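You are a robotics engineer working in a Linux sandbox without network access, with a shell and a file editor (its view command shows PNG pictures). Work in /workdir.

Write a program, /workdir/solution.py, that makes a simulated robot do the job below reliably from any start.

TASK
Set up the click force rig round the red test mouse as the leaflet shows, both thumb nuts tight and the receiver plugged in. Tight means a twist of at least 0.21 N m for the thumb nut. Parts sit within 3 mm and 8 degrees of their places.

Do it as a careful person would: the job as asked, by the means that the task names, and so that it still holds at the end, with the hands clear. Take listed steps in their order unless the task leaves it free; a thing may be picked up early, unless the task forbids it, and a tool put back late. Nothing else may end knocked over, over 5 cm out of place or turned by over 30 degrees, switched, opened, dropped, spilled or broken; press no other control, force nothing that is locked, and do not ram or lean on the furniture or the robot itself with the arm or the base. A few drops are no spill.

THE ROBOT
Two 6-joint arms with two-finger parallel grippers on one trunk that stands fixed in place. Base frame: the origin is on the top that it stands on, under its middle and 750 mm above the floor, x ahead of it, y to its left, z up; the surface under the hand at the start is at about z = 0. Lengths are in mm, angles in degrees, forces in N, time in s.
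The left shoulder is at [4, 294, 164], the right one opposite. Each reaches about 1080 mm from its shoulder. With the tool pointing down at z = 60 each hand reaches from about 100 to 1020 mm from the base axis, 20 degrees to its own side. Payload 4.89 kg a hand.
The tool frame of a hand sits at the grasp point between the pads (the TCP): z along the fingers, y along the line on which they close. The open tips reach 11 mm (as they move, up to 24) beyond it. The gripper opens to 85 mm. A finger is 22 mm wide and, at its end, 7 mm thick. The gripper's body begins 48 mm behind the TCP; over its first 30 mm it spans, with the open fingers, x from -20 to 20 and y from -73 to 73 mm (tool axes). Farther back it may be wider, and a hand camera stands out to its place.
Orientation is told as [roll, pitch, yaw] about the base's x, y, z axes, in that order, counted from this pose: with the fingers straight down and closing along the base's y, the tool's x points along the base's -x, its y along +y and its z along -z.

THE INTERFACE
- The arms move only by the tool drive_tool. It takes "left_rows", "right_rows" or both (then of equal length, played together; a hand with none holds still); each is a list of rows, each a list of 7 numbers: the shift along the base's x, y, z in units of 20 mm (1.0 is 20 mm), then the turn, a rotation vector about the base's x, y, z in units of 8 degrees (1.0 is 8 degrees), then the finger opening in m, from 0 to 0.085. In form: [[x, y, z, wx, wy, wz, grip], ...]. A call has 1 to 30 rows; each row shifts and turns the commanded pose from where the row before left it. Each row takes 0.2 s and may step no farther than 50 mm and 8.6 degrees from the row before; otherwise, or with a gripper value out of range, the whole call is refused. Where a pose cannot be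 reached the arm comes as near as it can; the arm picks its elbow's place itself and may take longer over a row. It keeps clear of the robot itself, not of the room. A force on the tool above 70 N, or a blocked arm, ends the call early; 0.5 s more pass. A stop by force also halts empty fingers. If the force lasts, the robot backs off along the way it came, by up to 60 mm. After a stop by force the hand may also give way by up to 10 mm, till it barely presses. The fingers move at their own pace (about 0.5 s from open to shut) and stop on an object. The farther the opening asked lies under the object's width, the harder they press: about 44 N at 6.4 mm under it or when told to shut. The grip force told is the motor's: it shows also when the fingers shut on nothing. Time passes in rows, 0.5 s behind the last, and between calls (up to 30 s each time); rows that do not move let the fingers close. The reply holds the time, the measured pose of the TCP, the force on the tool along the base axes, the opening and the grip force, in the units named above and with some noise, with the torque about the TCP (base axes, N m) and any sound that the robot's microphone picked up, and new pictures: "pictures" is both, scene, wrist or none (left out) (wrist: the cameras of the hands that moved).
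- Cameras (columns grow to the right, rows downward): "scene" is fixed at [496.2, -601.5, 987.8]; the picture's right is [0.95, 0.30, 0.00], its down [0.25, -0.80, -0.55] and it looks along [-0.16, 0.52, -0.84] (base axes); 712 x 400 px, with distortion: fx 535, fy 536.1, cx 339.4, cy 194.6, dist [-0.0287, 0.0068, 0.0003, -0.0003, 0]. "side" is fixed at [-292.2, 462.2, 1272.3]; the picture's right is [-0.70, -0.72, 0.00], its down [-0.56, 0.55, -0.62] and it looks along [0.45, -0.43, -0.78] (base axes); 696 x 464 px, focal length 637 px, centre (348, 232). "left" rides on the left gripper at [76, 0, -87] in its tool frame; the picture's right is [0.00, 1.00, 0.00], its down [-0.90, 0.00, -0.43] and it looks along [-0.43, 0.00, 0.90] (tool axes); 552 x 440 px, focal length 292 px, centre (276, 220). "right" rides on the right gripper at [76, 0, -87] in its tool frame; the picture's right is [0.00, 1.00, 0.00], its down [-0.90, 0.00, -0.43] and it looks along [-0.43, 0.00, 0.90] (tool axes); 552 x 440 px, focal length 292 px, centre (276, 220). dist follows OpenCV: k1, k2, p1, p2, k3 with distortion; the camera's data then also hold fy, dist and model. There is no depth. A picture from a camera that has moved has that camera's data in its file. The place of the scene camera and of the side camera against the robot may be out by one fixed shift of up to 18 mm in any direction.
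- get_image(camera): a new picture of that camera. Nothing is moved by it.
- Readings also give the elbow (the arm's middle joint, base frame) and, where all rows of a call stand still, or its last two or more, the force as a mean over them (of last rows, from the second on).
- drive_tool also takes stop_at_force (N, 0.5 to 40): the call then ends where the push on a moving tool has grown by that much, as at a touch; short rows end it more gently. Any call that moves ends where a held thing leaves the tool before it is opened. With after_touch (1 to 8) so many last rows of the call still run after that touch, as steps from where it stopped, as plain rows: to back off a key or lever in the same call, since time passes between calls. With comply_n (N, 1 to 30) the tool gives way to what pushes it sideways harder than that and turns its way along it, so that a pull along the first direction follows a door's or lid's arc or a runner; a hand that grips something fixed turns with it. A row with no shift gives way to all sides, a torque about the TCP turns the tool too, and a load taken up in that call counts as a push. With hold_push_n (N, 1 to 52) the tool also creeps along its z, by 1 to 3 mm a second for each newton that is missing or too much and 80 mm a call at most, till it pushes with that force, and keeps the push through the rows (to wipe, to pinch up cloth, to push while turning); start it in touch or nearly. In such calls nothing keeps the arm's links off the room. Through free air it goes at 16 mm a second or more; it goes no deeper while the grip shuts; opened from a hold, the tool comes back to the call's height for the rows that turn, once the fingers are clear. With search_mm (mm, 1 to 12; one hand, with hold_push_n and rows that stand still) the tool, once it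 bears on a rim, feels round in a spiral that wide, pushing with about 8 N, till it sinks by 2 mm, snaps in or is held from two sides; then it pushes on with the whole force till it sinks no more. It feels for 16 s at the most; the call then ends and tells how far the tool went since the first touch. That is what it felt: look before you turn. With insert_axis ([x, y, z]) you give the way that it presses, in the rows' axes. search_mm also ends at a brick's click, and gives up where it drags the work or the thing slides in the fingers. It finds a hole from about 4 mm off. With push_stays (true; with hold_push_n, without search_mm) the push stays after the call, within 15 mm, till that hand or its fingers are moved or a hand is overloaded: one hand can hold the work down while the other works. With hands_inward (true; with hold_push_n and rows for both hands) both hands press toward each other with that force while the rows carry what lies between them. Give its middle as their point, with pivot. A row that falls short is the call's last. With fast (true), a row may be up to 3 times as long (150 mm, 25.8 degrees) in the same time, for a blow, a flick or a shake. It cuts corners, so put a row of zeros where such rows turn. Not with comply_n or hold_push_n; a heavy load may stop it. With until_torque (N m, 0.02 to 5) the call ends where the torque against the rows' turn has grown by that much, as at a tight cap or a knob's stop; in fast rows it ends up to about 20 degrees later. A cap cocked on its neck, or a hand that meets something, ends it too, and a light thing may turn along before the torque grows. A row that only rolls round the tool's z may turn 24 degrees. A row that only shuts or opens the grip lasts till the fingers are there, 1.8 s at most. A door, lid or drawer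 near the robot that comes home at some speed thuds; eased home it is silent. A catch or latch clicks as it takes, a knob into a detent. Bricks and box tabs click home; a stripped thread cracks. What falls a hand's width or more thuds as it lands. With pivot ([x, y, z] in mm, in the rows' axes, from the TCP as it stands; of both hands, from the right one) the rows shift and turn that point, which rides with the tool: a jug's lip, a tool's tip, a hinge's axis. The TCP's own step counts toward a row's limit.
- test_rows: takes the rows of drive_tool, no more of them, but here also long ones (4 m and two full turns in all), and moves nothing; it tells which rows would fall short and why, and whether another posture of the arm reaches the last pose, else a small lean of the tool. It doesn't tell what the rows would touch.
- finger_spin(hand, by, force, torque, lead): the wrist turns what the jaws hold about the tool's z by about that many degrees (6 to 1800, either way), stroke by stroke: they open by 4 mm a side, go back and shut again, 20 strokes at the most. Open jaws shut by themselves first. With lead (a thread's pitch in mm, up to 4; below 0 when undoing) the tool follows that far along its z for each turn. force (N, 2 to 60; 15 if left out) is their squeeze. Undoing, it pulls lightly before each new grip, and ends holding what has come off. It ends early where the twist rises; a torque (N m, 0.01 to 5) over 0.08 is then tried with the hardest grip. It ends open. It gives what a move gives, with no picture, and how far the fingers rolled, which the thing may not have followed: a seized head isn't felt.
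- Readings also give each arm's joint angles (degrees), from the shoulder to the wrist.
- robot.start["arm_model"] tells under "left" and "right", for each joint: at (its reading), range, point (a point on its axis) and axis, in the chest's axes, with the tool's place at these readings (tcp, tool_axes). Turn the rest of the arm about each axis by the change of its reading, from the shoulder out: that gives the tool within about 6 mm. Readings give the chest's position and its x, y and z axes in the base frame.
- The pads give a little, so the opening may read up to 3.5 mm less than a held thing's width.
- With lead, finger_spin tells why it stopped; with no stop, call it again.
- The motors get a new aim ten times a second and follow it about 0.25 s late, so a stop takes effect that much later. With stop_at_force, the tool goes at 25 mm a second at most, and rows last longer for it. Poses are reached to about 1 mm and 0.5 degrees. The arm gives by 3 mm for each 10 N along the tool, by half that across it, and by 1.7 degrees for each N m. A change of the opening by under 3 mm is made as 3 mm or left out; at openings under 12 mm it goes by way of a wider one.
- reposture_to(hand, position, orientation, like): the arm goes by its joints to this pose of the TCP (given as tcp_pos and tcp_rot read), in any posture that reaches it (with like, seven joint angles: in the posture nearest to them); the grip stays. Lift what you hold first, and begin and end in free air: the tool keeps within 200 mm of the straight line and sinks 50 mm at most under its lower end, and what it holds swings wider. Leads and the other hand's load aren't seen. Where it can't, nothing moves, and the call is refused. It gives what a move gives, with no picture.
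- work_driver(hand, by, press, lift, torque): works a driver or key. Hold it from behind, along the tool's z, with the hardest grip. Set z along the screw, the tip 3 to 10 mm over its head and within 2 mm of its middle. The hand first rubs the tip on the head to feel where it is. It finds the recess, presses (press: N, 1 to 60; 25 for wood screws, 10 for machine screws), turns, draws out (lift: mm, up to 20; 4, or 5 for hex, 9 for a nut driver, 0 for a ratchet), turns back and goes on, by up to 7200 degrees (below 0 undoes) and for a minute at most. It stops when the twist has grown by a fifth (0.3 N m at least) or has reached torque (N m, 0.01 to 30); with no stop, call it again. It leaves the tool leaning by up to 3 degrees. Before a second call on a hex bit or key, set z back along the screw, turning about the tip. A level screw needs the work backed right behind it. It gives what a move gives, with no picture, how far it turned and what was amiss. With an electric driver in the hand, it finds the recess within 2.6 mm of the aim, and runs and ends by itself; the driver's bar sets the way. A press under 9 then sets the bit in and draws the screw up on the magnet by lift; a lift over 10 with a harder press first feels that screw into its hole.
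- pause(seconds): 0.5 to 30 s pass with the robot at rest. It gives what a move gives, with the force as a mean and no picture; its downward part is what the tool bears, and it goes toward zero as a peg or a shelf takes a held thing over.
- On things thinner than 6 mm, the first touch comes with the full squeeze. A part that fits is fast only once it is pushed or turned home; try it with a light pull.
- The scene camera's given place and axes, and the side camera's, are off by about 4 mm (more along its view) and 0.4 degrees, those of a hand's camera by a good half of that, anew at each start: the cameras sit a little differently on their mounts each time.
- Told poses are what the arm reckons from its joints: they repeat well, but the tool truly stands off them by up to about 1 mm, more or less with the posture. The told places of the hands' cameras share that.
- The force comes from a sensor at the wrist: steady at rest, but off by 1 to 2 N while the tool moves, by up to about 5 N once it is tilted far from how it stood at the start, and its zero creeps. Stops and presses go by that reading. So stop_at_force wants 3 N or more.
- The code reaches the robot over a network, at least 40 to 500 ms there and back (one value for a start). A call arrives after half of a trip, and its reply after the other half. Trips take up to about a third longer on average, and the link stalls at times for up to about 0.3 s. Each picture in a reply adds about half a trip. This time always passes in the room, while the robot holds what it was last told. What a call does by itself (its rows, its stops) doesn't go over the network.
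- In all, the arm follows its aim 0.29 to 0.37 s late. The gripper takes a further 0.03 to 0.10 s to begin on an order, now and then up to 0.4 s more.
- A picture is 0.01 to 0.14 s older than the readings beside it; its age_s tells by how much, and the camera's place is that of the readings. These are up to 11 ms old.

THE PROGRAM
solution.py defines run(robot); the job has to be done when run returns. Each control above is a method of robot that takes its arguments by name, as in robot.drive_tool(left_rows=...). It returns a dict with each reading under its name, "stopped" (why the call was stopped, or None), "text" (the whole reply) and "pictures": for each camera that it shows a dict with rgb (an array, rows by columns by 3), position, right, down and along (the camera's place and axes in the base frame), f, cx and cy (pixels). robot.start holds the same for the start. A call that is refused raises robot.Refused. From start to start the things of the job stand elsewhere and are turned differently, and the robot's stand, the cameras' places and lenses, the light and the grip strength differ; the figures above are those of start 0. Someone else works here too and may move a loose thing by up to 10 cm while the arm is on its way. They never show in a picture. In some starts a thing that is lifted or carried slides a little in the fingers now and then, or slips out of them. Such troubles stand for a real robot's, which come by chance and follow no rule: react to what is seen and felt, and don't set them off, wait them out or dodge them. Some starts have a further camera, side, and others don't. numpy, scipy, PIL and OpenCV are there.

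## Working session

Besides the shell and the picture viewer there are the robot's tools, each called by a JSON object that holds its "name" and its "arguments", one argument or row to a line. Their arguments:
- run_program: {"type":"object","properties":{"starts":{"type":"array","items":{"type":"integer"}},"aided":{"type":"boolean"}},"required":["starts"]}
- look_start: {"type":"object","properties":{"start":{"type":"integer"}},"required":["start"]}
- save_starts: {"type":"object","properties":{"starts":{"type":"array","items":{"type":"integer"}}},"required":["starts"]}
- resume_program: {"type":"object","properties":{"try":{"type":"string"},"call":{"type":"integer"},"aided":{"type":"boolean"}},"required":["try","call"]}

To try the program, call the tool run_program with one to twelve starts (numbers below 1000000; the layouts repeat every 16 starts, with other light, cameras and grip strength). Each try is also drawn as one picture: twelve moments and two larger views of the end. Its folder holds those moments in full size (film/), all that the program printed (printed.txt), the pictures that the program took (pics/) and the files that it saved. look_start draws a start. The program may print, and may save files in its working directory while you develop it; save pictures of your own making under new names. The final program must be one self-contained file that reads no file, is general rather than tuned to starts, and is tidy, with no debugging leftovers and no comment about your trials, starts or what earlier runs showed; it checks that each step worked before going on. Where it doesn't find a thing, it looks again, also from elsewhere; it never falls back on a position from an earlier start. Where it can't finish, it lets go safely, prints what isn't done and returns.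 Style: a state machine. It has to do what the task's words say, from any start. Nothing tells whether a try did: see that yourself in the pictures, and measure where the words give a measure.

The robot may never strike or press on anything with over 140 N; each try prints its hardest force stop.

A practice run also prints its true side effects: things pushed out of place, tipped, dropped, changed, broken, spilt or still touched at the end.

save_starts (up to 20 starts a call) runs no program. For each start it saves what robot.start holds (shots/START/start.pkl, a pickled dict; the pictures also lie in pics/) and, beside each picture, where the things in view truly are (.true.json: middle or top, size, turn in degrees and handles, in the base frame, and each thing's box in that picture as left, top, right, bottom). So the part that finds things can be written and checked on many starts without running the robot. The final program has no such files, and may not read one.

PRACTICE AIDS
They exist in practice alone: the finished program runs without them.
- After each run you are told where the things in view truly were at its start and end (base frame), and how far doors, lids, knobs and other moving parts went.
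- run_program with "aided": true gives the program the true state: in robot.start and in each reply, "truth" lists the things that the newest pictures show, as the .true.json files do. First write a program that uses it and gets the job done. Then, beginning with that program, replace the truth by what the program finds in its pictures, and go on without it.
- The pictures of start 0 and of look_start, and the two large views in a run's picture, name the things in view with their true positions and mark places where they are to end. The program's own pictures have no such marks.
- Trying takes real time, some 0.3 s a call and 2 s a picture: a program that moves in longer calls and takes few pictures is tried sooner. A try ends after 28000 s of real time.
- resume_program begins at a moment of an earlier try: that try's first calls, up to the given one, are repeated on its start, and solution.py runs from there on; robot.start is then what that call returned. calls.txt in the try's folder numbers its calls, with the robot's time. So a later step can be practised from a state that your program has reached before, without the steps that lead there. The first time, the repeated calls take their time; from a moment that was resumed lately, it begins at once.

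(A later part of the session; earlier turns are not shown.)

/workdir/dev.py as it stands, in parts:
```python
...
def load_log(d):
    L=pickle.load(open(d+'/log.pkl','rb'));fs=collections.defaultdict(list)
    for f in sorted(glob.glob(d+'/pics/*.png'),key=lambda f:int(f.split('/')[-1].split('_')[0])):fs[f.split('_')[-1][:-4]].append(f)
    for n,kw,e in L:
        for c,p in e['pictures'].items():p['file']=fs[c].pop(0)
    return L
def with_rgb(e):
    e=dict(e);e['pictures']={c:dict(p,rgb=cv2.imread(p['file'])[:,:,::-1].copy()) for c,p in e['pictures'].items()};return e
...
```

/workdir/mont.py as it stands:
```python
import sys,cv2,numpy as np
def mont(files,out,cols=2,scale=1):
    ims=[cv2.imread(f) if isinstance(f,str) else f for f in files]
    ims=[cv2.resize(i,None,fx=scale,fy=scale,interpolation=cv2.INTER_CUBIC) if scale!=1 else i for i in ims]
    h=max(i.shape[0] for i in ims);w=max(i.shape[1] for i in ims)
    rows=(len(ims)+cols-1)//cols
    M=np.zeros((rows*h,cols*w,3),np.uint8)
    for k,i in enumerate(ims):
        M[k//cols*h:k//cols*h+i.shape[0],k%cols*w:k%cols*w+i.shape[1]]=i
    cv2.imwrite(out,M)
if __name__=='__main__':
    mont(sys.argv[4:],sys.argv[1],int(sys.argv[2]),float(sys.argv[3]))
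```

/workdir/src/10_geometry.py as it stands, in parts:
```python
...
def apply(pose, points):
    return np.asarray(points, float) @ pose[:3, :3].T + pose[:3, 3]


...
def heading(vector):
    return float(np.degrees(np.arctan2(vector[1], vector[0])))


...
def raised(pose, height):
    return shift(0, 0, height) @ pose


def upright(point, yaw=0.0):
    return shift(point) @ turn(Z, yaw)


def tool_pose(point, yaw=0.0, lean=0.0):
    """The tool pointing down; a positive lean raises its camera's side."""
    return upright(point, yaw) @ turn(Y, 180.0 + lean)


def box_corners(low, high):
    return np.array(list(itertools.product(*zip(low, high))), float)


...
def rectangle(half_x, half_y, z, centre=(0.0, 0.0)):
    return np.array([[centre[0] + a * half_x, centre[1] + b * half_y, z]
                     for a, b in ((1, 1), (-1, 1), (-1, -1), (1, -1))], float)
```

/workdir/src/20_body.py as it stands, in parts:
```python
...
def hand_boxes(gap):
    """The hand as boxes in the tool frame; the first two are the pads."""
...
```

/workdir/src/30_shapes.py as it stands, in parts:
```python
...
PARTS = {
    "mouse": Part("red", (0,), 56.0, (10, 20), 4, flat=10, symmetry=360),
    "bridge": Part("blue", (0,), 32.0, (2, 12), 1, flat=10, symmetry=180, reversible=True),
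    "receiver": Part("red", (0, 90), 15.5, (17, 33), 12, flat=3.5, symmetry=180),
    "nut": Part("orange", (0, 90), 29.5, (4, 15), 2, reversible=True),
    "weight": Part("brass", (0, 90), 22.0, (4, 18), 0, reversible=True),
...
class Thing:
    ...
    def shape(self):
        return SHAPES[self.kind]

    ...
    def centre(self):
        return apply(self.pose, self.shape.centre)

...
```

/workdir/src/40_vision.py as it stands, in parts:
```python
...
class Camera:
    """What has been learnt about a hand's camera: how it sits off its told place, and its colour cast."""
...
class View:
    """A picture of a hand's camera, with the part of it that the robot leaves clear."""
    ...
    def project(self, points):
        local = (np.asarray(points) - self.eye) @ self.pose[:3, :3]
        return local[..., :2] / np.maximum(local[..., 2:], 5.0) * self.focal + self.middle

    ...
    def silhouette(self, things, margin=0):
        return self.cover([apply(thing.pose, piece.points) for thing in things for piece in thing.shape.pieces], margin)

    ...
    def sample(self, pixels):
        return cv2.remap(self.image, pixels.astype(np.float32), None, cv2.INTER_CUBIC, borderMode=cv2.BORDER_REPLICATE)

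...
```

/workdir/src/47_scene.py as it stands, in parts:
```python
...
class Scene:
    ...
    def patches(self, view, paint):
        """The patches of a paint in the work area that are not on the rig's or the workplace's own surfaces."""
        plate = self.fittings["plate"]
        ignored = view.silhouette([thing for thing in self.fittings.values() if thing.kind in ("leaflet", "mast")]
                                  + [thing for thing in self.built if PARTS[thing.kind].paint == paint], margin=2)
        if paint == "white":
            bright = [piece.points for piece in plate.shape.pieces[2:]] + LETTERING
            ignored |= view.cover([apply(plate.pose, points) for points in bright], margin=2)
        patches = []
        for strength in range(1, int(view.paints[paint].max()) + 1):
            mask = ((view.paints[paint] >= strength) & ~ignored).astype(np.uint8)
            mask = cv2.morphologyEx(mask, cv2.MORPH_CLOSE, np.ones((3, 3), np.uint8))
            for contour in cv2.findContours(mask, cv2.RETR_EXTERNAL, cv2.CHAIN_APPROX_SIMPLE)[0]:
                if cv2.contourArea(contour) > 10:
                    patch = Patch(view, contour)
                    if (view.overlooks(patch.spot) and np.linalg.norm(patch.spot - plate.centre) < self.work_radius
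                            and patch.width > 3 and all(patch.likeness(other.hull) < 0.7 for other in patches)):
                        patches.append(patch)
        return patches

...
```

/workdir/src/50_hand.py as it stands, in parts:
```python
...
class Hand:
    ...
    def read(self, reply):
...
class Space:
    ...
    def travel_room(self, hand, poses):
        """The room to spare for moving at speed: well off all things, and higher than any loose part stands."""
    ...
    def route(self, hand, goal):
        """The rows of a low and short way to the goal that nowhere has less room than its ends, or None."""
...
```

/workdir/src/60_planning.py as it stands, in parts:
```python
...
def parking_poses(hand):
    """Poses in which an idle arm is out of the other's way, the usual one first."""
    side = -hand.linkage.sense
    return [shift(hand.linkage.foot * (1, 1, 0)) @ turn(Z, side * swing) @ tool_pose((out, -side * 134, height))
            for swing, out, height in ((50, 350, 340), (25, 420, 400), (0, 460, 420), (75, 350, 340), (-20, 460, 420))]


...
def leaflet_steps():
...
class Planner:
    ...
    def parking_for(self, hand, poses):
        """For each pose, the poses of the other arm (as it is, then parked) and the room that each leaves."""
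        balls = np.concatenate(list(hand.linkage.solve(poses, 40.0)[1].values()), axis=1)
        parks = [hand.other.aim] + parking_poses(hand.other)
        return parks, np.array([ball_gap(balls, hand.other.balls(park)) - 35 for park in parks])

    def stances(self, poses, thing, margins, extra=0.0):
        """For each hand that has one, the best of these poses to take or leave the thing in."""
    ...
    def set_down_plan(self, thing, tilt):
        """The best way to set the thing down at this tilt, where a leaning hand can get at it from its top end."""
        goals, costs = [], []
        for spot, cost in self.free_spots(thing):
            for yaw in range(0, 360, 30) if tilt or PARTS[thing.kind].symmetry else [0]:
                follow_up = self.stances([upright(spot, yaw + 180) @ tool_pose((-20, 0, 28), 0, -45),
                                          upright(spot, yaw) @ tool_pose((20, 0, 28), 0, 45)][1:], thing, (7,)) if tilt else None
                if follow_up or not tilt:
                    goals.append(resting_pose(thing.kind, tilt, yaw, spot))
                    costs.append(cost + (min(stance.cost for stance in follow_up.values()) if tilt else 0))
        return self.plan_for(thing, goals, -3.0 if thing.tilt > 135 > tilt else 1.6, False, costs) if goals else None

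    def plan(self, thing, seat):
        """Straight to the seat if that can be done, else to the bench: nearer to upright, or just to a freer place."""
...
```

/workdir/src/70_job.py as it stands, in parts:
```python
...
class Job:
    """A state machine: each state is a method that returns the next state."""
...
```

{"name": "run_program", "arguments": {
  "starts": [0,2,3,4,5,6,7,8],
  "aided": true
}}

```text
start 0: the program ran to its end; ended at 97 s after 46 calls; force stops 0; side effects: none; picture: runs/008_start0/film.png
truly, at the start (base frame, mm): locating pin middle [358.0, 187.0, 14.0], turned -51.0 degrees; locating pin middle [360.0, 269.0, 14.0], turned 97.0 degrees; locating pin middle [357.0, 119.0, 14.0], turned -136.0 degrees; locating pin middle [231.0, -180.0, 14.0], turned -77.0 degrees; red test mouse middle [416.0, 35.0, 16.0], turned -90.0 degrees; guide bridge middle [409.0, -414.0, 6.0], turned -148.0 degrees; spacer middle [108.0, 45.0, 20.0], turned 165.0 degrees; guide bush middle [342.0, 316.0, 10.0], turned -45.0 degrees; plunger middle [135.0, -60.0, 8.0], turned 147.0 degrees; ring weight middle [169.0, -155.0, 9.0], turned 152.0 degrees; spacer middle [202.0, 45.0, 20.0], turned 65.0 degrees; guide bush middle [233.0, -100.0, 10.0], turned -131.0 degrees; plunger middle [360.0, -282.0, 8.0], turned 119.0 degrees; ring weight middle [283.0, -317.0, 9.0], turned -82.0 degrees; red receiver middle [260.0, -238.0, 26.0], turned -89.0 degrees; thumb nut middle [244.0, -46.0, 8.0], turned 11.0 degrees
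truly, at the end (base frame, mm): locating pin middle [358.0, 187.0, 14.0], turned -51.0 degrees; locating pin middle [360.0, 269.0, 14.0], turned 97.0 degrees; locating pin middle [357.0, 119.0, 14.0], turned -136.0 degrees; locating pin middle [231.0, -180.0, 14.0], turned -77.0 degrees; red test mouse middle [416.0, 35.0, 16.0], turned -90.0 degrees; guide bridge middle [409.0, -414.0, 6.0], turned -148.0 degrees; spacer middle [108.0, 45.0, 20.0], turned 165.0 degrees; guide bush middle [342.0, 316.0, 10.0], turned -45.0 degrees; plunger middle [135.0, -60.0, 8.0], turned 147.0 degrees; ring weight middle [169.0, -155.0, 9.0], turned 152.0 degrees; spacer middle [202.0, 45.0, 20.0], turned 65.0 degrees; guide bush middle [233.0, -100.0, 10.0], turned -131.0 degrees; plunger middle [360.0, -282.0, 8.0], turned 119.0 degrees; ring weight middle [283.0, -317.0, 9.0], turned -82.0 degrees; red receiver middle [260.0, -238.0, 26.0], turned -89.0 degrees; thumb nut middle [244.0, -46.0, 8.0], turned 11.0 degrees
right 4 [ 0.69 -1.19  2.38  0.01  0.01  0.02] [ 360.19 -130.11    0.  ] 0.13
right 4 [ 0.68 -1.2   2.38  0.01  0.01  0.02] [ 360.2  -130.11    0.  ] 0.13
left 4 [ 2.05  2.1  -1.24  0.    0.04  0.03] [ 359.88 -129.45    0.  ] 0.14
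left 4 [ 2.03  2.11 -1.24  0.01  0.05  0.04] [ 359.87 -129.45    0.  ] 0.14
185.24767208099365 41.812476192
brid0.65 bush0.74 bush0.70 hold0.60 leaf0.83 mast1.00 mous0.57 nut0.65 nut0.61 pin0.84 pin0.80 pin0.76 pin0.41 plat0.56 plun0.63 plun0.57 rack0.52 rece0.63 spac0.83 spac0.81 weig0.67 weig0.66

start 2: the program ran to its end; ended at 80 s after 46 calls; force stops 0; side effects: none; picture: runs/008_start2/film.png
truly, at the start (base frame, mm): locating pin middle [49.0, 215.0, 14.0], turned -43.0 degrees; locating pin middle [398.0, 358.0, 14.0], turned -57.0 degrees; locating pin middle [98.0, 129.0, 14.0], turned -65.0 degrees; locating pin middle [323.0, 255.0, 14.0], turned 157.0 degrees; red test mouse middle [412.0, 187.0, 16.0], turned 2.0 degrees; guide bridge middle [506.0, -399.0, 6.0], turned 67.0 degrees; spacer middle [427.0, -1.0, 20.0], turned -135.0 degrees; guide bush middle [218.0, 107.0, 10.0], turned 19.0 degrees; plunger middle [157.0, 62.0, 8.0], turned -164.0 degrees; ring weight middle [320.0, -201.0, 9.0], turned 108.0 degrees; spacer middle [307.0, 93.0, 20.0], turned -117.0 degrees; guide bush middle [235.0, 361.0, 10.0], turned -173.0 degrees; plunger middle [523.0, 277.0, 8.0], turned -66.0 degrees; ring weight middle [145.0, -9.0, 9.0], turned 11.0 degrees; red receiver middle [193.0, -165.0, 26.0], turned -74.0 degrees; thumb nut middle [184.0, -339.0, 8.0], turned -76.0 degrees
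truly, at the end (base frame, mm): locating pin middle [49.0, 215.0, 14.0], turned -43.0 degrees; locating pin middle [398.0, 358.0, 14.0], turned -57.0 degrees; locating pin middle [98.0, 129.0, 14.0], turned -65.0 degrees; locating pin middle [323.0, 255.0, 14.0], turned 157.0 degrees; red test mouse middle [412.0, 187.0, 16.0], turned 2.0 degrees; guide bridge middle [506.0, -399.0, 6.0], turned 67.0 degrees; spacer middle [427.0, -1.0, 20.0], turned -135.0 degrees; guide bush middle [218.0, 107.0, 10.0], turned 19.0 degrees; plunger middle [157.0, 62.0, 8.0], turned -164.0 degrees; ring weight middle [320.0, -201.0, 9.0], turned 108.0 degrees; spacer middle [307.0, 93.0, 20.0], turned -117.0 degrees; guide bush middle [235.0, 361.0, 10.0], turned -173.0 degrees; plunger middle [523.0, 277.0, 8.0], turned -66.0 degrees; ring weight middle [145.0, -9.0, 9.0], turned 11.0 degrees; red receiver middle [193.0, -165.0, 26.0], turned -74.0 degrees; thumb nut middle [184.0, -339.0, 8.0], turned -76.0 degrees
right 4 [ 2.47 -0.34 -1.98 -0.1  -0.3   0.07] [309.58 -30.62   0.  ] 0.12
right 4 [ 2.47 -0.34 -1.98 -0.1  -0.3   0.07] [309.58 -30.63   0.  ] 0.12
left 4 [ 2.75  0.93 -0.65 -0.04 -0.32 -0.08] [310.25 -30.2    0.  ] 0.13
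left 4 [ 2.76  0.93 -0.65 -0.04 -0.32 -0.08] [310.25 -30.2    0.  ] 0.13
160.51350235939026 37.402685882
brid0.82 bush0.84 bush0.78 hold0.82 leaf0.78 mast1.00 mous0.77 nut0.78 nut0.71 pin0.88 pin0.85 pin0.64 pin0.57 plat0.75 plun0.73 plun0.59 plun0.42 rack0.66 rece0.65 spac0.93 spac0.91 spac0.44 weig0.79 weig0.78

start 3: the program ran to its end; ended at 78 s after 46 calls; force stops 0; side effects: none; picture: runs/008_start3/film.png
truly, at the start (base frame, mm): locating pin middle [441.0, 106.0, 14.0], turned -110.0 degrees; locating pin middle [423.0, 313.0, 14.0], turned 7.0 degrees; locating pin middle [141.0, 76.0, 14.0], turned -21.0 degrees; locating pin middle [131.0, 214.0, 14.0], turned 89.0 degrees; red test mouse middle [363.0, 68.0, 16.0], turned 82.0 degrees; guide bridge middle [424.0, -275.0, 6.0], turned -79.0 degrees; spacer middle [145.0, 167.0, 20.0], turned -1.0 degrees; guide bush middle [158.0, 249.0, 10.0], turned 37.0 degrees; plunger middle [70.0, 151.0, 8.0], turned 32.0 degrees; ring weight middle [255.0, -424.0, 9.0], turned 77.0 degrees; spacer middle [378.0, 158.0, 20.0], turned -152.0 degrees; guide bush middle [268.0, 337.0, 10.0], turned 81.0 degrees; plunger middle [167.0, -146.0, 8.0], turned -53.0 degrees; ring weight middle [362.0, -314.0, 9.0], turned -75.0 degrees; red receiver middle [278.0, -293.0, 26.0], turned -73.0 degrees; thumb nut middle [507.0, -312.0, 8.0], turned 109.0 degrees
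truly, at the end (base frame, mm): locating pin middle [441.0, 106.0, 14.0], turned -110.0 degrees; locating pin middle [423.0, 313.0, 14.0], turned 7.0 degrees; locating pin middle [141.0, 76.0, 14.0], turned -21.0 degrees; locating pin middle [131.0, 214.0, 14.0], turned 89.0 degrees; red test mouse middle [363.0, 68.0, 16.0], turned 82.0 degrees; guide bridge middle [424.0, -275.0, 6.0], turned -79.0 degrees; spacer middle [145.0, 167.0, 20.0], turned -1.0 degrees; guide bush middle [158.0, 249.0, 10.0], turned 37.0 degrees; plunger middle [70.0, 151.0, 8.0], turned 32.0 degrees; ring weight middle [255.0, -424.0, 9.0], turned 77.0 degrees; spacer middle [378.0, 158.0, 20.0], turned -152.0 degrees; guide bush middle [268.0, 337.0, 10.0], turned 81.0 degrees; plunger middle [167.0, -146.0, 8.0], turned -53.0 degrees; ring weight middle [362.0, -314.0, 9.0], turned -75.0 degrees; red receiver middle [278.0, -293.0, 26.0], turned -73.0 degrees; thumb nut middle [507.0, -312.0, 8.0], turned 109.0 degrees
right 4 [-0.12 -0.92  5.35 -0.3  -0.12 -0.07] [309.94 -79.54   0.  ] 0.11
right 4 [-0.13 -0.92  5.35 -0.3  -0.12 -0.06] [309.94 -79.54   0.  ] 0.11
left 4 [-1.29 -1.95  1.32  0.14  0.27  0.17] [310.01 -79.88   0.  ] 0.12
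left 4 [-1.29 -1.96  1.32  0.13  0.27  0.16] [310.01 -79.88   0.  ] 0.12
163.41978693008423 39.48821952
brid0.82 bush0.89 bush0.87 hold0.77 leaf0.74 mast1.00 mous0.53 nut0.75 nut0.69 pin0.89 pin0.85 pin0.79 pin0.74 pin0.40 plat0.70 plun0.69 plun0.67 plun0.52 rack0.77 rece0.71 spac0.95 spac0.93 spac0.46 weig0.74 weig0.73

start 4: the program ran to its end; ended at 85 s after 46 calls; force stops 0; side effects: none; picture: runs/008_start4/film.png
truly, at the start (base frame, mm): locating pin middle [152.0, -21.0, 14.0], turned 67.0 degrees; locating pin middle [480.0, 53.0, 14.0], turned -12.0 degrees; locating pin middle [381.0, 160.0, 14.0], turned 86.0 degrees; locating pin middle [472.0, -114.0, 14.0], turned -132.0 degrees; red test mouse middle [564.0, 242.0, 16.0], turned 88.0 degrees; guide bridge middle [472.0, -268.0, 6.0], turned 91.0 degrees; spacer middle [147.0, 275.0, 20.0], turned 139.0 degrees; guide bush middle [169.0, 66.0, 10.0], turned -162.0 degrees; plunger middle [437.0, 122.0, 8.0], turned -80.0 degrees; ring weight middle [575.0, -381.0, 9.0], turned -80.0 degrees; spacer middle [402.0, 200.0, 20.0], turned 118.0 degrees; guide bush middle [207.0, -85.0, 10.0], turned 180.0 degrees; plunger middle [337.0, 326.0, 8.0], turned 100.0 degrees; ring weight middle [357.0, -402.0, 9.0], turned 141.0 degrees; red receiver middle [340.0, -246.0, 26.0], turned -65.0 degrees; thumb nut middle [202.0, -139.0, 8.0], turned 77.0 degrees
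truly, at the end (base frame, mm): locating pin middle [152.0, -21.0, 14.0], turned 67.0 degrees; locating pin middle [480.0, 53.0, 14.0], turned -12.0 degrees; locating pin middle [381.0, 160.0, 14.0], turned 86.0 degrees; locating pin middle [472.0, -114.0, 14.0], turned -132.0 degrees; red test mouse middle [564.0, 242.0, 16.0], turned 88.0 degrees; guide bridge middle [472.0, -268.0, 6.0], turned 91.0 degrees; spacer middle [147.0, 275.0, 20.0], turned 139.0 degrees; guide bush middle [169.0, 66.0, 10.0], turned -162.0 degrees; plunger middle [437.0, 122.0, 8.0], turned -80.0 degrees; ring weight middle [575.0, -381.0, 9.0], turned -80.0 degrees; spacer middle [402.0, 200.0, 20.0], turned 118.0 degrees; guide bush middle [207.0, -85.0, 10.0], turned 180.0 degrees; plunger middle [337.0, 326.0, 8.0], turned 100.0 degrees; ring weight middle [357.0, -402.0, 9.0], turned 141.0 degrees; red receiver middle [340.0, -246.0, 26.0], turned -65.0 degrees; thumb nut middle [202.0, -139.0, 8.0], turned 77.0 degrees
right 4 [ 0.82  1.65  6.05  0.12 -0.24 -0.27] [360.35 -79.2    0.  ] 0.15
right 4 [ 0.82  1.65  6.05  0.12 -0.24 -0.27] [360.35 -79.2    0.  ] 0.15
left 4 [-2.07 -2.63 -3.9  -0.3   0.01 -0.01] [360.19 -80.09   0.  ] 0.11
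left 4 [-2.07 -2.63 -3.9  -0.3   0.   -0.01] [360.19 -80.09   0.  ] 0.11
142.41386699676514 33.537863372
brid0.79 bush0.77 bush0.77 hold0.69 leaf0.65 mast1.00 mous0.77 nut0.73 nut0.67 pin0.90 pin0.85 pin0.72 pin0.69 plat0.65 plun0.69 plun0.64 rack0.81 rece0.70 spac0.93 spac0.89 weig0.69 weig0.68

start 5: the program ran to its end; ended at 79 s after 46 calls; force stops 0; side effects: none; picture: runs/008_start5/film.png
truly, at the start (base frame, mm): locating pin middle [459.0, 211.0, 14.0], turned -10.0 degrees; locating pin middle [353.0, 72.0, 14.0], turned 105.0 degrees; locating pin middle [253.0, -25.0, 14.0], turned -175.0 degrees; locating pin middle [191.0, -2.0, 14.0], turned 80.0 degrees; red test mouse middle [425.0, 117.0, 16.0], turned -155.0 degrees; guide bridge middle [442.0, -374.0, 6.0], turned -146.0 degrees; spacer middle [399.0, 273.0, 20.0], turned 37.0 degrees; guide bush middle [400.0, 209.0, 10.0], turned -55.0 degrees; plunger middle [365.0, 346.0, 8.0], turned 49.0 degrees; ring weight middle [209.0, -367.0, 9.0], turned 138.0 degrees; spacer middle [112.0, 44.0, 20.0], turned 170.0 degrees; guide bush middle [205.0, 136.0, 10.0], turned -2.0 degrees; plunger middle [248.0, -137.0, 8.0], turned 55.0 degrees; ring weight middle [288.0, -311.0, 9.0], turned -147.0 degrees; red receiver middle [206.0, -219.0, 26.0], turned -95.0 degrees; thumb nut middle [427.0, -261.0, 8.0], turned 117.0 degrees
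truly, at the end (base frame, mm): locating pin middle [459.0, 211.0, 14.0], turned -10.0 degrees; locating pin middle [353.0, 72.0, 14.0], turned 105.0 degrees; locating pin middle [253.0, -25.0, 14.0], turned -175.0 degrees; locating pin middle [191.0, -2.0, 14.0], turned 80.0 degrees; red test mouse middle [425.0, 117.0, 16.0], turned -155.0 degrees; guide bridge middle [442.0, -374.0, 6.0], turned -146.0 degrees; spacer middle [399.0, 273.0, 20.0], turned 37.0 degrees; guide bush middle [400.0, 209.0, 10.0], turned -55.0 degrees; plunger middle [365.0, 346.0, 8.0], turned 49.0 degrees; ring weight middle [209.0, -367.0, 9.0], turned 138.0 degrees; spacer middle [112.0, 44.0, 20.0], turned 170.0 degrees; guide bush middle [205.0, 136.0, 10.0], turned -2.0 degrees; plunger middle [248.0, -137.0, 8.0], turned 55.0 degrees; ring weight middle [288.0, -311.0, 9.0], turned -147.0 degrees; red receiver middle [206.0, -219.0, 26.0], turned -95.0 degrees; thumb nut middle [427.0, -261.0, 8.0], turned 117.0 degrees
right 4 [ 0.84 -0.93 -2.34  0.02  0.22 -0.08] [360.15 -79.9    0.  ] 0.11
right 4 [ 0.84 -0.93 -2.34  0.02  0.22 -0.08] [360.15 -79.9    0.  ] 0.11
left 4 [-0.37 -1.21 -0.71  0.02 -0.2  -0.08] [360.07 -79.69   0.  ] 0.12
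left 4 [-0.37 -1.21 -0.72  0.02 -0.2  -0.08] [360.07 -79.68   0.  ] 0.12
164.93742108345032 35.772063222
brid0.87 bush0.86 bush0.79 hold0.74 leaf0.85 mast1.00 mous0.69 nut0.68 nut0.68 pin0.89 pin0.80 pin0.73 pin0.71 plat0.63 plun0.78 plun0.71 rack0.85 rece0.73 spac0.91 spac0.88 spac0.41 weig0.73 weig0.62

start 6: the program ran to its end; ended at 95 s after 46 calls; force stops 0; side effects: none; picture: runs/008_start6/film.png
truly, at the start (base frame, mm): locating pin middle [190.0, 158.0, 14.0], turned -31.0 degrees; locating pin middle [49.0, 61.0, 14.0], turned -22.0 degrees; locating pin middle [43.0, 123.0, 14.0], turned 29.0 degrees; locating pin middle [390.0, 90.0, 14.0], turned 106.0 degrees; red test mouse middle [224.0, 452.0, 16.0], turned -127.0 degrees; guide bridge middle [354.0, -259.0, 6.0], turned -70.0 degrees; spacer middle [500.0, 266.0, 20.0], turned 178.0 degrees; guide bush middle [333.0, 208.0, 10.0], turned 139.0 degrees; plunger middle [127.0, 86.0, 8.0], turned -91.0 degrees; ring weight middle [-1.0, -75.0, 9.0], turned 112.0 degrees; spacer middle [368.0, 406.0, 20.0], turned 67.0 degrees; guide bush middle [155.0, 13.0, 10.0], turned 10.0 degrees; plunger middle [330.0, 299.0, 8.0], turned 169.0 degrees; ring weight middle [154.0, -102.0, 9.0], turned 155.0 degrees; red receiver middle [236.0, -214.0, 26.0], turned -61.0 degrees; thumb nut middle [79.0, -302.0, 8.0], turned -22.0 degrees
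truly, at the end (base frame, mm): locating pin middle [190.0, 158.0, 14.0], turned -31.0 degrees; locating pin middle [49.0, 61.0, 14.0], turned -22.0 degrees; locating pin middle [43.0, 123.0, 14.0], turned 29.0 degrees; locating pin middle [390.0, 90.0, 14.0], turned 106.0 degrees; red test mouse middle [224.0, 452.0, 16.0], turned -127.0 degrees; guide bridge middle [354.0, -259.0, 6.0], turned -70.0 degrees; spacer middle [500.0, 266.0, 20.0], turned 178.0 degrees; guide bush middle [333.0, 208.0, 10.0], turned 139.0 degrees; plunger middle [127.0, 86.0, 8.0], turned -91.0 degrees; ring weight middle [-1.0, -75.0, 9.0], turned 112.0 degrees; spacer middle [368.0, 406.0, 20.0], turned 67.0 degrees; guide bush middle [155.0, 13.0, 10.0], turned 10.0 degrees; plunger middle [330.0, 299.0, 8.0], turned 169.0 degrees; ring weight middle [154.0, -102.0, 9.0], turned 155.0 degrees; red receiver middle [236.0, -214.0, 26.0], turned -61.0 degrees; thumb nut middle [79.0, -302.0, 8.0], turned -22.0 degrees
right 4 [-0.88 -0.06  0.48 -0.11 -0.01  0.01] [259.9  19.8   0. ] 0.12
right 4 [-0.88 -0.06  0.48 -0.11 -0.01  0.01] [259.9  19.8   0. ] 0.12
left 4 [ 1.37 -0.16 -3.88 -0.14 -0.21 -0.1 ] [260.91  19.37   0.  ] 0.14
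left 4 [ 1.38 -0.16 -3.88 -0.14 -0.21 -0.1 ] [260.91  19.37   0.  ] 0.14
120.95424365997314 29.840282429
brid0.81 bush0.81 bush0.75 hold0.76 leaf0.82 mast1.00 mous0.69 nut0.69 nut0.66 pin0.81 pin0.79 pin0.68 plat0.61 plun0.74 plun0.60 rack0.65 rece0.65 spac0.80 spac0.76 spac0.46 weig0.72 weig0.72

start 7: the program ran to its end; ended at 90 s after 46 calls; force stops 0; side effects: none; picture: runs/008_start7/film.png
truly, at the start (base frame, mm): locating pin middle [191.0, 141.0, 14.0], turned -21.0 degrees; locating pin middle [218.0, 60.0, 14.0], turned 124.0 degrees; locating pin middle [479.0, -84.0, 14.0], turned -115.0 degrees; locating pin middle [101.0, 147.0, 14.0], turned -4.0 degrees; red test mouse middle [227.0, 344.0, 16.0], turned -120.0 degrees; guide bridge middle [566.0, -427.0, 6.0], turned 90.0 degrees; spacer middle [405.0, 108.0, 20.0], turned -14.0 degrees; guide bush middle [310.0, 44.0, 10.0], turned 53.0 degrees; plunger middle [392.0, 55.0, 8.0], turned -77.0 degrees; ring weight middle [254.0, -278.0, 9.0], turned -72.0 degrees; spacer middle [479.0, 106.0, 20.0], turned 84.0 degrees; guide bush middle [225.0, 11.0, 10.0], turned -126.0 degrees; plunger middle [120.0, 10.0, 8.0], turned 77.0 degrees; ring weight middle [422.0, -272.0, 9.0], turned -136.0 degrees; red receiver middle [244.0, -126.0, 26.0], turned -120.0 degrees; thumb nut middle [106.0, -275.0, 8.0], turned 65.0 degrees
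truly, at the end (base frame, mm): locating pin middle [191.0, 141.0, 14.0], turned -21.0 degrees; locating pin middle [218.0, 60.0, 14.0], turned 124.0 degrees; locating pin middle [479.0, -84.0, 14.0], turned -115.0 degrees; locating pin middle [101.0, 147.0, 14.0], turned -4.0 degrees; red test mouse middle [227.0, 344.0, 16.0], turned -120.0 degrees; guide bridge middle [566.0, -427.0, 6.0], turned 90.0 degrees; spacer middle [405.0, 108.0, 20.0], turned -14.0 degrees; guide bush middle [310.0, 44.0, 10.0], turned 53.0 degrees; plunger middle [392.0, 55.0, 8.0], turned -77.0 degrees; ring weight middle [254.0, -278.0, 9.0], turned -72.0 degrees; spacer middle [479.0, 106.0, 20.0], turned 84.0 degrees; guide bush middle [225.0, 11.0, 10.0], turned -126.0 degrees; plunger middle [120.0, 10.0, 8.0], turned 77.0 degrees; ring weight middle [422.0, -272.0, 9.0], turned -136.0 degrees; red receiver middle [244.0, -126.0, 26.0], turned -120.0 degrees; thumb nut middle [270.0, -438.0, 8.0], turned 165.0 degrees
right 4 [-0.66  0.13 -0.47 -0.14 -0.18 -0.05] [360.46 -79.52   0.  ] 0.11
right 4 [-0.67  0.13 -0.47 -0.14 -0.18 -0.04] [360.45 -79.52   0.  ] 0.11
left 4 [ 1.04  1.12  1.51 -0.32 -0.12 -0.03] [359.92 -79.6    0.  ] 0.12
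left 4 [ 1.04  1.12  1.51 -0.32 -0.12 -0.03] [359.91 -79.59   0.  ] 0.12
165.31514024734497 35.961560892
brid0.82 bush0.86 bush0.84 hold0.83 leaf0.83 mast1.00 mous0.76 nut0.74 nut0.71 pin0.85 pin0.82 pin0.81 pin0.77 plat0.68 plun0.79 plun0.73 rack0.86 rece0.67 spac0.97 spac0.95 spac0.43 weig0.83 weig0.79

start 8: the program ran to its end; ended at 89 s after 46 calls; force stops 0; side effects: none; picture: runs/008_start8/film.png
truly, at the start (base frame, mm): locating pin middle [173.0, 186.0, 14.0], turned 22.0 degrees; locating pin middle [371.0, 408.0, 14.0], turned 55.0 degrees; locating pin middle [388.0, 262.0, 14.0], turned 6.0 degrees; locating pin middle [216.0, 384.0, 14.0], turned -83.0 degrees; red test mouse middle [506.0, 401.0, 16.0], turned 98.0 degrees; guide bridge middle [518.0, -213.0, 6.0], turned 143.0 degrees; spacer middle [438.0, 518.0, 20.0], turned 114.0 degrees; plunger middle [463.0, 249.0, 8.0], turned -66.0 degrees; ring weight middle [269.0, 69.0, 9.0], turned -71.0 degrees; spacer middle [232.0, 152.0, 20.0], turned -14.0 degrees; guide bush middle [225.0, 224.0, 10.0], turned -125.0 degrees; plunger middle [452.0, 124.0, 8.0], turned 2.0 degrees; ring weight middle [347.0, -69.0, 9.0], turned -16.0 degrees; red receiver middle [251.0, -93.0, 26.0], turned -91.0 degrees; thumb nut middle [128.0, -253.0, 8.0], turned -82.0 degrees; thumb nut middle [169.0, 126.0, 8.0], turned 50.0 degrees
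truly, at the end (base frame, mm): locating pin middle [173.0, 186.0, 14.0], turned 22.0 degrees; locating pin middle [371.0, 408.0, 14.0], turned 55.0 degrees; locating pin middle [388.0, 262.0, 14.0], turned 6.0 degrees; locating pin middle [216.0, 384.0, 14.0], turned -83.0 degrees; red test mouse middle [506.0, 401.0, 16.0], turned 98.0 degrees; guide bridge middle [518.0, -213.0, 6.0], turned 143.0 degrees; spacer middle [438.0, 518.0, 20.0], turned 114.0 degrees; guide bush middle [202.0, 485.0, 10.0], turned -57.0 degrees; plunger middle [463.0, 249.0, 8.0], turned -66.0 degrees; ring weight middle [269.0, 69.0, 9.0], turned -71.0 degrees; spacer middle [232.0, 152.0, 20.0], turned -14.0 degrees; guide bush middle [225.0, 224.0, 10.0], turned -125.0 degrees; plunger middle [452.0, 124.0, 8.0], turned 2.0 degrees; ring weight middle [347.0, -69.0, 9.0], turned -16.0 degrees; red receiver middle [251.0, -93.0, 26.0], turned -91.0 degrees; thumb nut middle [169.0, 126.0, 8.0], turned 50.0 degrees
right 4 [-1.78  0.68  6.5   0.03  0.09  0.07] [359.84 119.83   0.  ] 0.14
right 4 [-1.78  0.68  6.5   0.03  0.09  0.07] [359.84 119.83   0.  ] 0.14
left 4 [-0.04 -0.24 -1.13  0.05 -0.23 -0.24] [359.79 119.9    0.  ] 0.12
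left 4 [-0.04 -0.24 -1.13  0.05 -0.23 -0.24] [359.79 119.9    0.  ] 0.12
167.62367224693298 38.17841908
brid0.80 bush0.76 bush0.74 hold0.64 leaf0.82 mast1.00 mous0.74 nut0.71 nut0.64 pin0.85 pin0.80 pin0.73 pin0.55 pin0.41 plat0.69 plun0.76 plun0.62 rack0.84 rece0.77 spac0.93 spac0.89 spac0.44 weig0.84 weig0.70
```

```bash
cd /workdir && python - <<'E'
s=open('src/47_scene.py').read()
s=s.replace('''        ignored = view.silhouette([thing for thing in self.fittings.values() if thing.kind in ("leaflet", "mast")]
''','''        alike = ("leaflet", "mast") if paint == "black" else ("leaflet",)
        ignored = view.silhouette([thing for thing in self.fittings.values() if thing.kind in alike]
''')
open('src/47_scene.py','w').write(s)
s=open('src/60_planning.py').read()
s=s.replace('''                follow_up = self.stances([upright(spot, yaw + 180) @ tool_pose((-20, 0, 28), 0, -45),
                                          upright(spot, yaw) @ tool_pose((20, 0, 28), 0, 45)][1:], thing, (7,)) if tilt else None
''','''                follow_up = tilt and self.stances([upright(spot, yaw) @ tool_pose((25, 0, 28), 0, 45)], thing, (7,))
''')
open('src/60_planning.py','w').write(s)
E
cat >> dev.py <<'E'
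class Fake:
    start=_S0
def job_of(d):
    D=pickle.load(open(d+'/scene.pkl','rb'));job=Job(Fake())
    job.scene.fittings={k:Thing(k,p,s) for k,p,s in D['fittings']};job.scene.loose=[Thing(*t) for t in D['loose']];job.scene.built=[Thing(*t) for t in D['built']]
    for h in job.hands:h.aim,h.pose,h.gap=D['hands'][h.side][:3];h.camera=Camera(*D['cams'][h.side])
    return job
def lean_of(T):return round(np.degrees(np.arctan2(T[2,0],-T[2,2])))
def yaw_of(T):return round(heading(T[:3,1])-90)
E
cat > m3.py <<'E'
exec(open('dev.py').read())
for d in sys.argv[1:]:
    job=job_of(d);sc=job.scene;sc.loose=[t for t in sc.loose if t.score>.5 or t.tilt<1];P=Planner(sc,job.space,job.hands);t0=time.time();out=[]
    def go(h,T):
        r=job.space.route(h,T)
        if r is None:out.append(f'NOROUTE({h.side} {h.aim[:3,3].round()}->{T[:3,3].round()} {job.space.travel_room(h,[T]).ravel().round()})')
        h.aim=h.pose=T
    for st in leaflet_steps():
        seat=sc.fittings['plate'].pose@st.seat
        for k in range(4):
            c=sorted([t for t in sc.loose if t.kind==st.kind],key=lambda t:-t.score)
            if not c:out.append('MISSING '+st.kind);break
            p=P.plan(c[0],seat)
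            if not p:out.append(f'NOPLAN {st.kind} {c[0].centre}');sc.loose.remove(c[0]);break
            h=p.hand;out.append(f"{st.kind[:3]}{'' if p.seats else '~'}:{h.side[0]}{lean_of(p.pick.pose)}/{p.cost:.0f}")
            hp,hq=raised(p.pick.pose,58),raised(p.put.pose,max(st.depth+18,56-st.seat[2,3]) if p.seats else 58)
            parks,room=P.parking_for(h,np.array([hp,p.pick.pose,hq,p.put.pose]));i=np.minimum(room.min(1),40).argmax()
            if i:out.append(f'park{i}');go(h,parking_poses(h)[0]);go(h.other,parks[i])
            h.gap=h.opening=p.pick.opening;go(h,hp);sc.loose.remove(p.thing);h.load,h.grip,h.gap=p.thing,p.grip,PARTS[st.kind].width
            go(h,hq);h.load=None;p.thing.pose=p.put.pose@p.grip
            if p.seats:sc.built.append(p.thing);break
            sc.loose.append(p.thing)
    print(d,round(time.time()-t0),' '.join(out))
E
export OMP_NUM_THREADS=1; python m3.py runs/008_start{0,2,3,4} & python m3.py runs/008_start{5,6,7,8}; wait
```

```text
runs/008_start0 70 pin:l0/3 pin:l0/3 pin:l0/3 pin:l0/3 park5 rec:l0/2 park3 mou:l0/1 spa:l15/2 spa:l0/1 bri:r0/1 park1 nut:r0/2 nut:l0/3 park5 NOROUTE(left [ 175. -224.   86.]->[ 385. -207.  124.] [ 54. -14.   0.  49.   0.  45.]) bus:r0/4 park2 bus:r0/4 plu~:l15/3 park2 plu:l41/5 plu:r41/5 park1 wei:l0/2 park3 wei:l0/2 park4
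runs/008_start2 73 pin:l0/3 pin:l0/3 pin:l0/3 pin:r0/4 park4 rec:r0/2 mou:r0/1 spa:r0/1 spa:r0/1 bri:r0/1 nut:r0/2 nut~:r36/3 nut:r0/2 bus:r0/4 bus:r0/4 park5 plu:r-30/8 park4 NOROUTE(right [148.  92.  86.]->[346.  -5. 164.] [ 54. 209.   0.  88.   0.  42.]) plu:r41/6 wei:r0/2 wei:r15/3
runs/008_start3 62 pin:l0/3 pin:l0/3 pin:l0/3 pin:l15/5 rec:l0/2 park3 NOPLAN mouse [362.18  68.19  16.  ] spa:l0/1 spa:r0/1 park5 bri:r0/1 nut:r0/2 nut:l0/3 park5 bus:l30/6 park1 bus:r0/5 park3 plu:l36/6 park4 plu:r-30/9 park1 wei:r0/2 wei:l0/3 park3
runs/008_start4 50 pin:l0/3 pin:l0/3 pin:l0/3 pin:l0/3 rec:l0/2 park3 mou:r0/1 park1 NOROUTE(right [ 388. -602.  340.]->[564. 242.  86.] [ 50. 206.   0.  18.]) spa:r0/1 spa:l30/3 park1 bri:l0/1 nut:l0/2 park2 nut:l0/2 park4 bus:l0/4 bus:l0/4 plu:l41/5 plu:l41/6 park2 wei:l0/2 wei:r0/2 park1
runs/008_start5 57 pin:l0/3 pin:l0/3 pin:l0/3 pin:l0/3 rec:l0/2 park5 mou:l0/0 park1 spa:l15/2 spa:l0/1 bri:r0/1 park1 nut:r0/2 nut:r0/2 bus:r0/4 bus:r0/4 park4 plu:l41/5 park1 NOPLAN plunger [ 247.56 -137.1     7.86] wei:l0/2 park3 wei:l0/2 NOROUTE(left [385. -65. 154.]->[ 210. -367.   85.] [ 30. -11.   0.  10.])
runs/008_start6 120 pin:l0/3 pin:l0/3 pin:r30/6 park4 NOROUTE(right [ 388. -602.  340.]->[51. 63. 96.] [19. 31. -8. 18.]) MISSING pin rec:r0/3 mou:r0/2 park3 NOROUTE(right [ 388. -602.  340.]->[224. 453.  86.] [ 5.  5.  0. 18.]) NOROUTE(right [224. 453.  86.]->[258.  19.  84.] [ 54. 148.   0.  13.   0.   4.]) spa:l0/1 park1 spa:l36/4 bri:l0/1 park2 nut~:l-35/5 park4 nut:l0/2 nut~:l-15/3 park5 nut:l0/2 park1 bus:l0/5 bus:l0/4 plu~:l15/2 park2 plu:r41/5 park1 plu:l41/5 park2 wei:l41/5 park4 NOROUTE(left [388. 602. 340.]->[ -2. -83.  85.] [23. 47.  0.  9.]) wei:l0/2
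runs/008_start7 84 pin:l0/3 pin:l0/3 pin:r0/3 park4 pin:r0/3 rec:r0/2 mou:r15/4 park5 spa:r0/1 park1 spa:r0/1 bri:r0/1 nut:l0/3 park3 nut~:r36/3 park1 nut:r0/2 bus:r0/4 bus:r0/6 plu:r41/5 NOPLAN plunger [392.23  54.84   7.86] wei:r0/2 wei:l0/1 park3
runs/008_start8 87 pin:l0/3 pin:l0/3 pin:r30/6 park3 pin:r0/3 park5 rec:r0/2 mou:r15/5 park1 NOROUTE(right [503. 400.  86.]->[360. 120.  84.] [ 54. 117.   0.  10.   0.   4.]) spa:r0/1 park4 spa:l0/1 park1 bri:l0/1 nut~:r30/3 park1 nut:r0/2 nut:r0/2 park4 bus:r0/4 park3 bus:r30/6 NOPLAN plunger [451.73 124.58   7.86] NOPLAN plunger [462.62 249.48   7.86] wei:r15/2 park1 wei:r0/0
```

```bash
cd /workdir && cat >> dev.py <<'E'
def topview(job,c,r=130,size=400,tools=()):
    im=np.full((size,size,3),200,np.uint8);k=size/2/r
    def px(P):return np.c_[size/2-(P[:,1]-c[1])*k,size/2-(P[:,0]-c[0])*k].astype(np.int32)
    for t in job.scene.things:
        for p in t.shape.pieces:cv2.polylines(im,[cv2.convexHull(px(apply(t.pose,p.points)))],True,(0,0,0))
        cv2.putText(im,t.kind[:3],tuple(px(t.centre[None])[0].tolist()),0,.4,(200,0,0))
    for T,g in tools:
        for b in hand_boxes(g):cv2.polylines(im,[cv2.convexHull(px(apply(T,box_corners(*b))))],True,(0,0,255))
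    return im
E
cat > m1.py <<'E'
exec(open('dev.py').read())
mont([topview(job_of(f'runs/008_start{s}'),c,size=330) for s,c in ((3,(362,68)),(5,(247,-137)),(7,(392,55)),(8,(452,180)))],'v/a.png',4)
E
python m1.py
```

```text
(no output)
```

View /workdir/v/a.png

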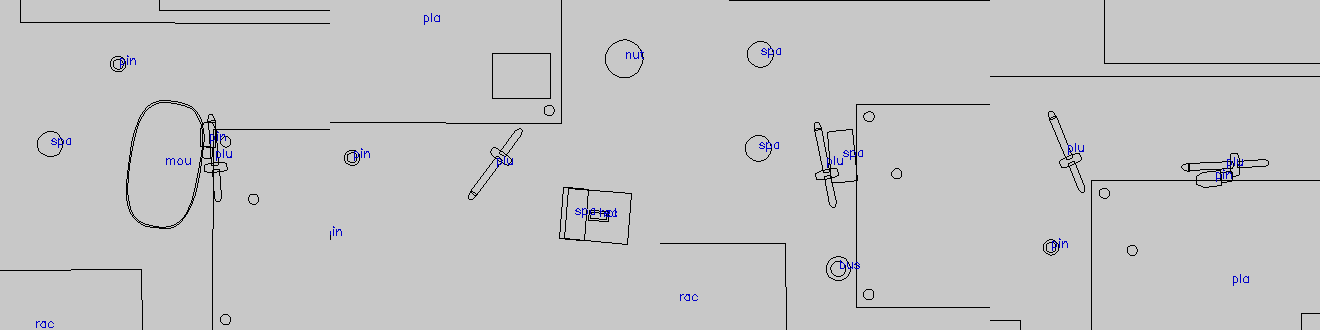

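```bash
cd /workdir && cat > m1.py <<'E'
exec(open('dev.py').read())
L=load_log('runs/008_start7');D=pickle.load(open('runs/008_start7/scene.pkl','rb'))
e=[with_rgb(e) for n,k,e in L if n=='get_image' and k['camera']=='left'][0]
cam=Camera(*D['cams']['left']);p=e['pictures']['left'];v=View(p,cam,np.zeros(3),85)
ims=[]
for x in (11,7.5,0):
    ys,zs=np.meshgrid(np.arange(38,80,.1),np.arange(-45,16,.1));P=np.stack([0*ys+x,ys,zs],-1)
    im=v.sample(v.project(apply(v.tool,P)));im=np.ascontiguousarray(np.clip((im/140)**.6*255,0,255).astype(np.uint8)[:,:,::-1])
    for b in hand_boxes(85)[0:8:2]:cv2.rectangle(im,(int((b[0,1]-38)*10),int((b[0,2]+45)*10)),(int((b[1,1]-38)*10),int((b[1,2]+45)*10)),(0,255,0))
    ims.append(im)
mont(ims,'v/a.png',3,.8)
E
python m1.py
```

```text
(no output)
```

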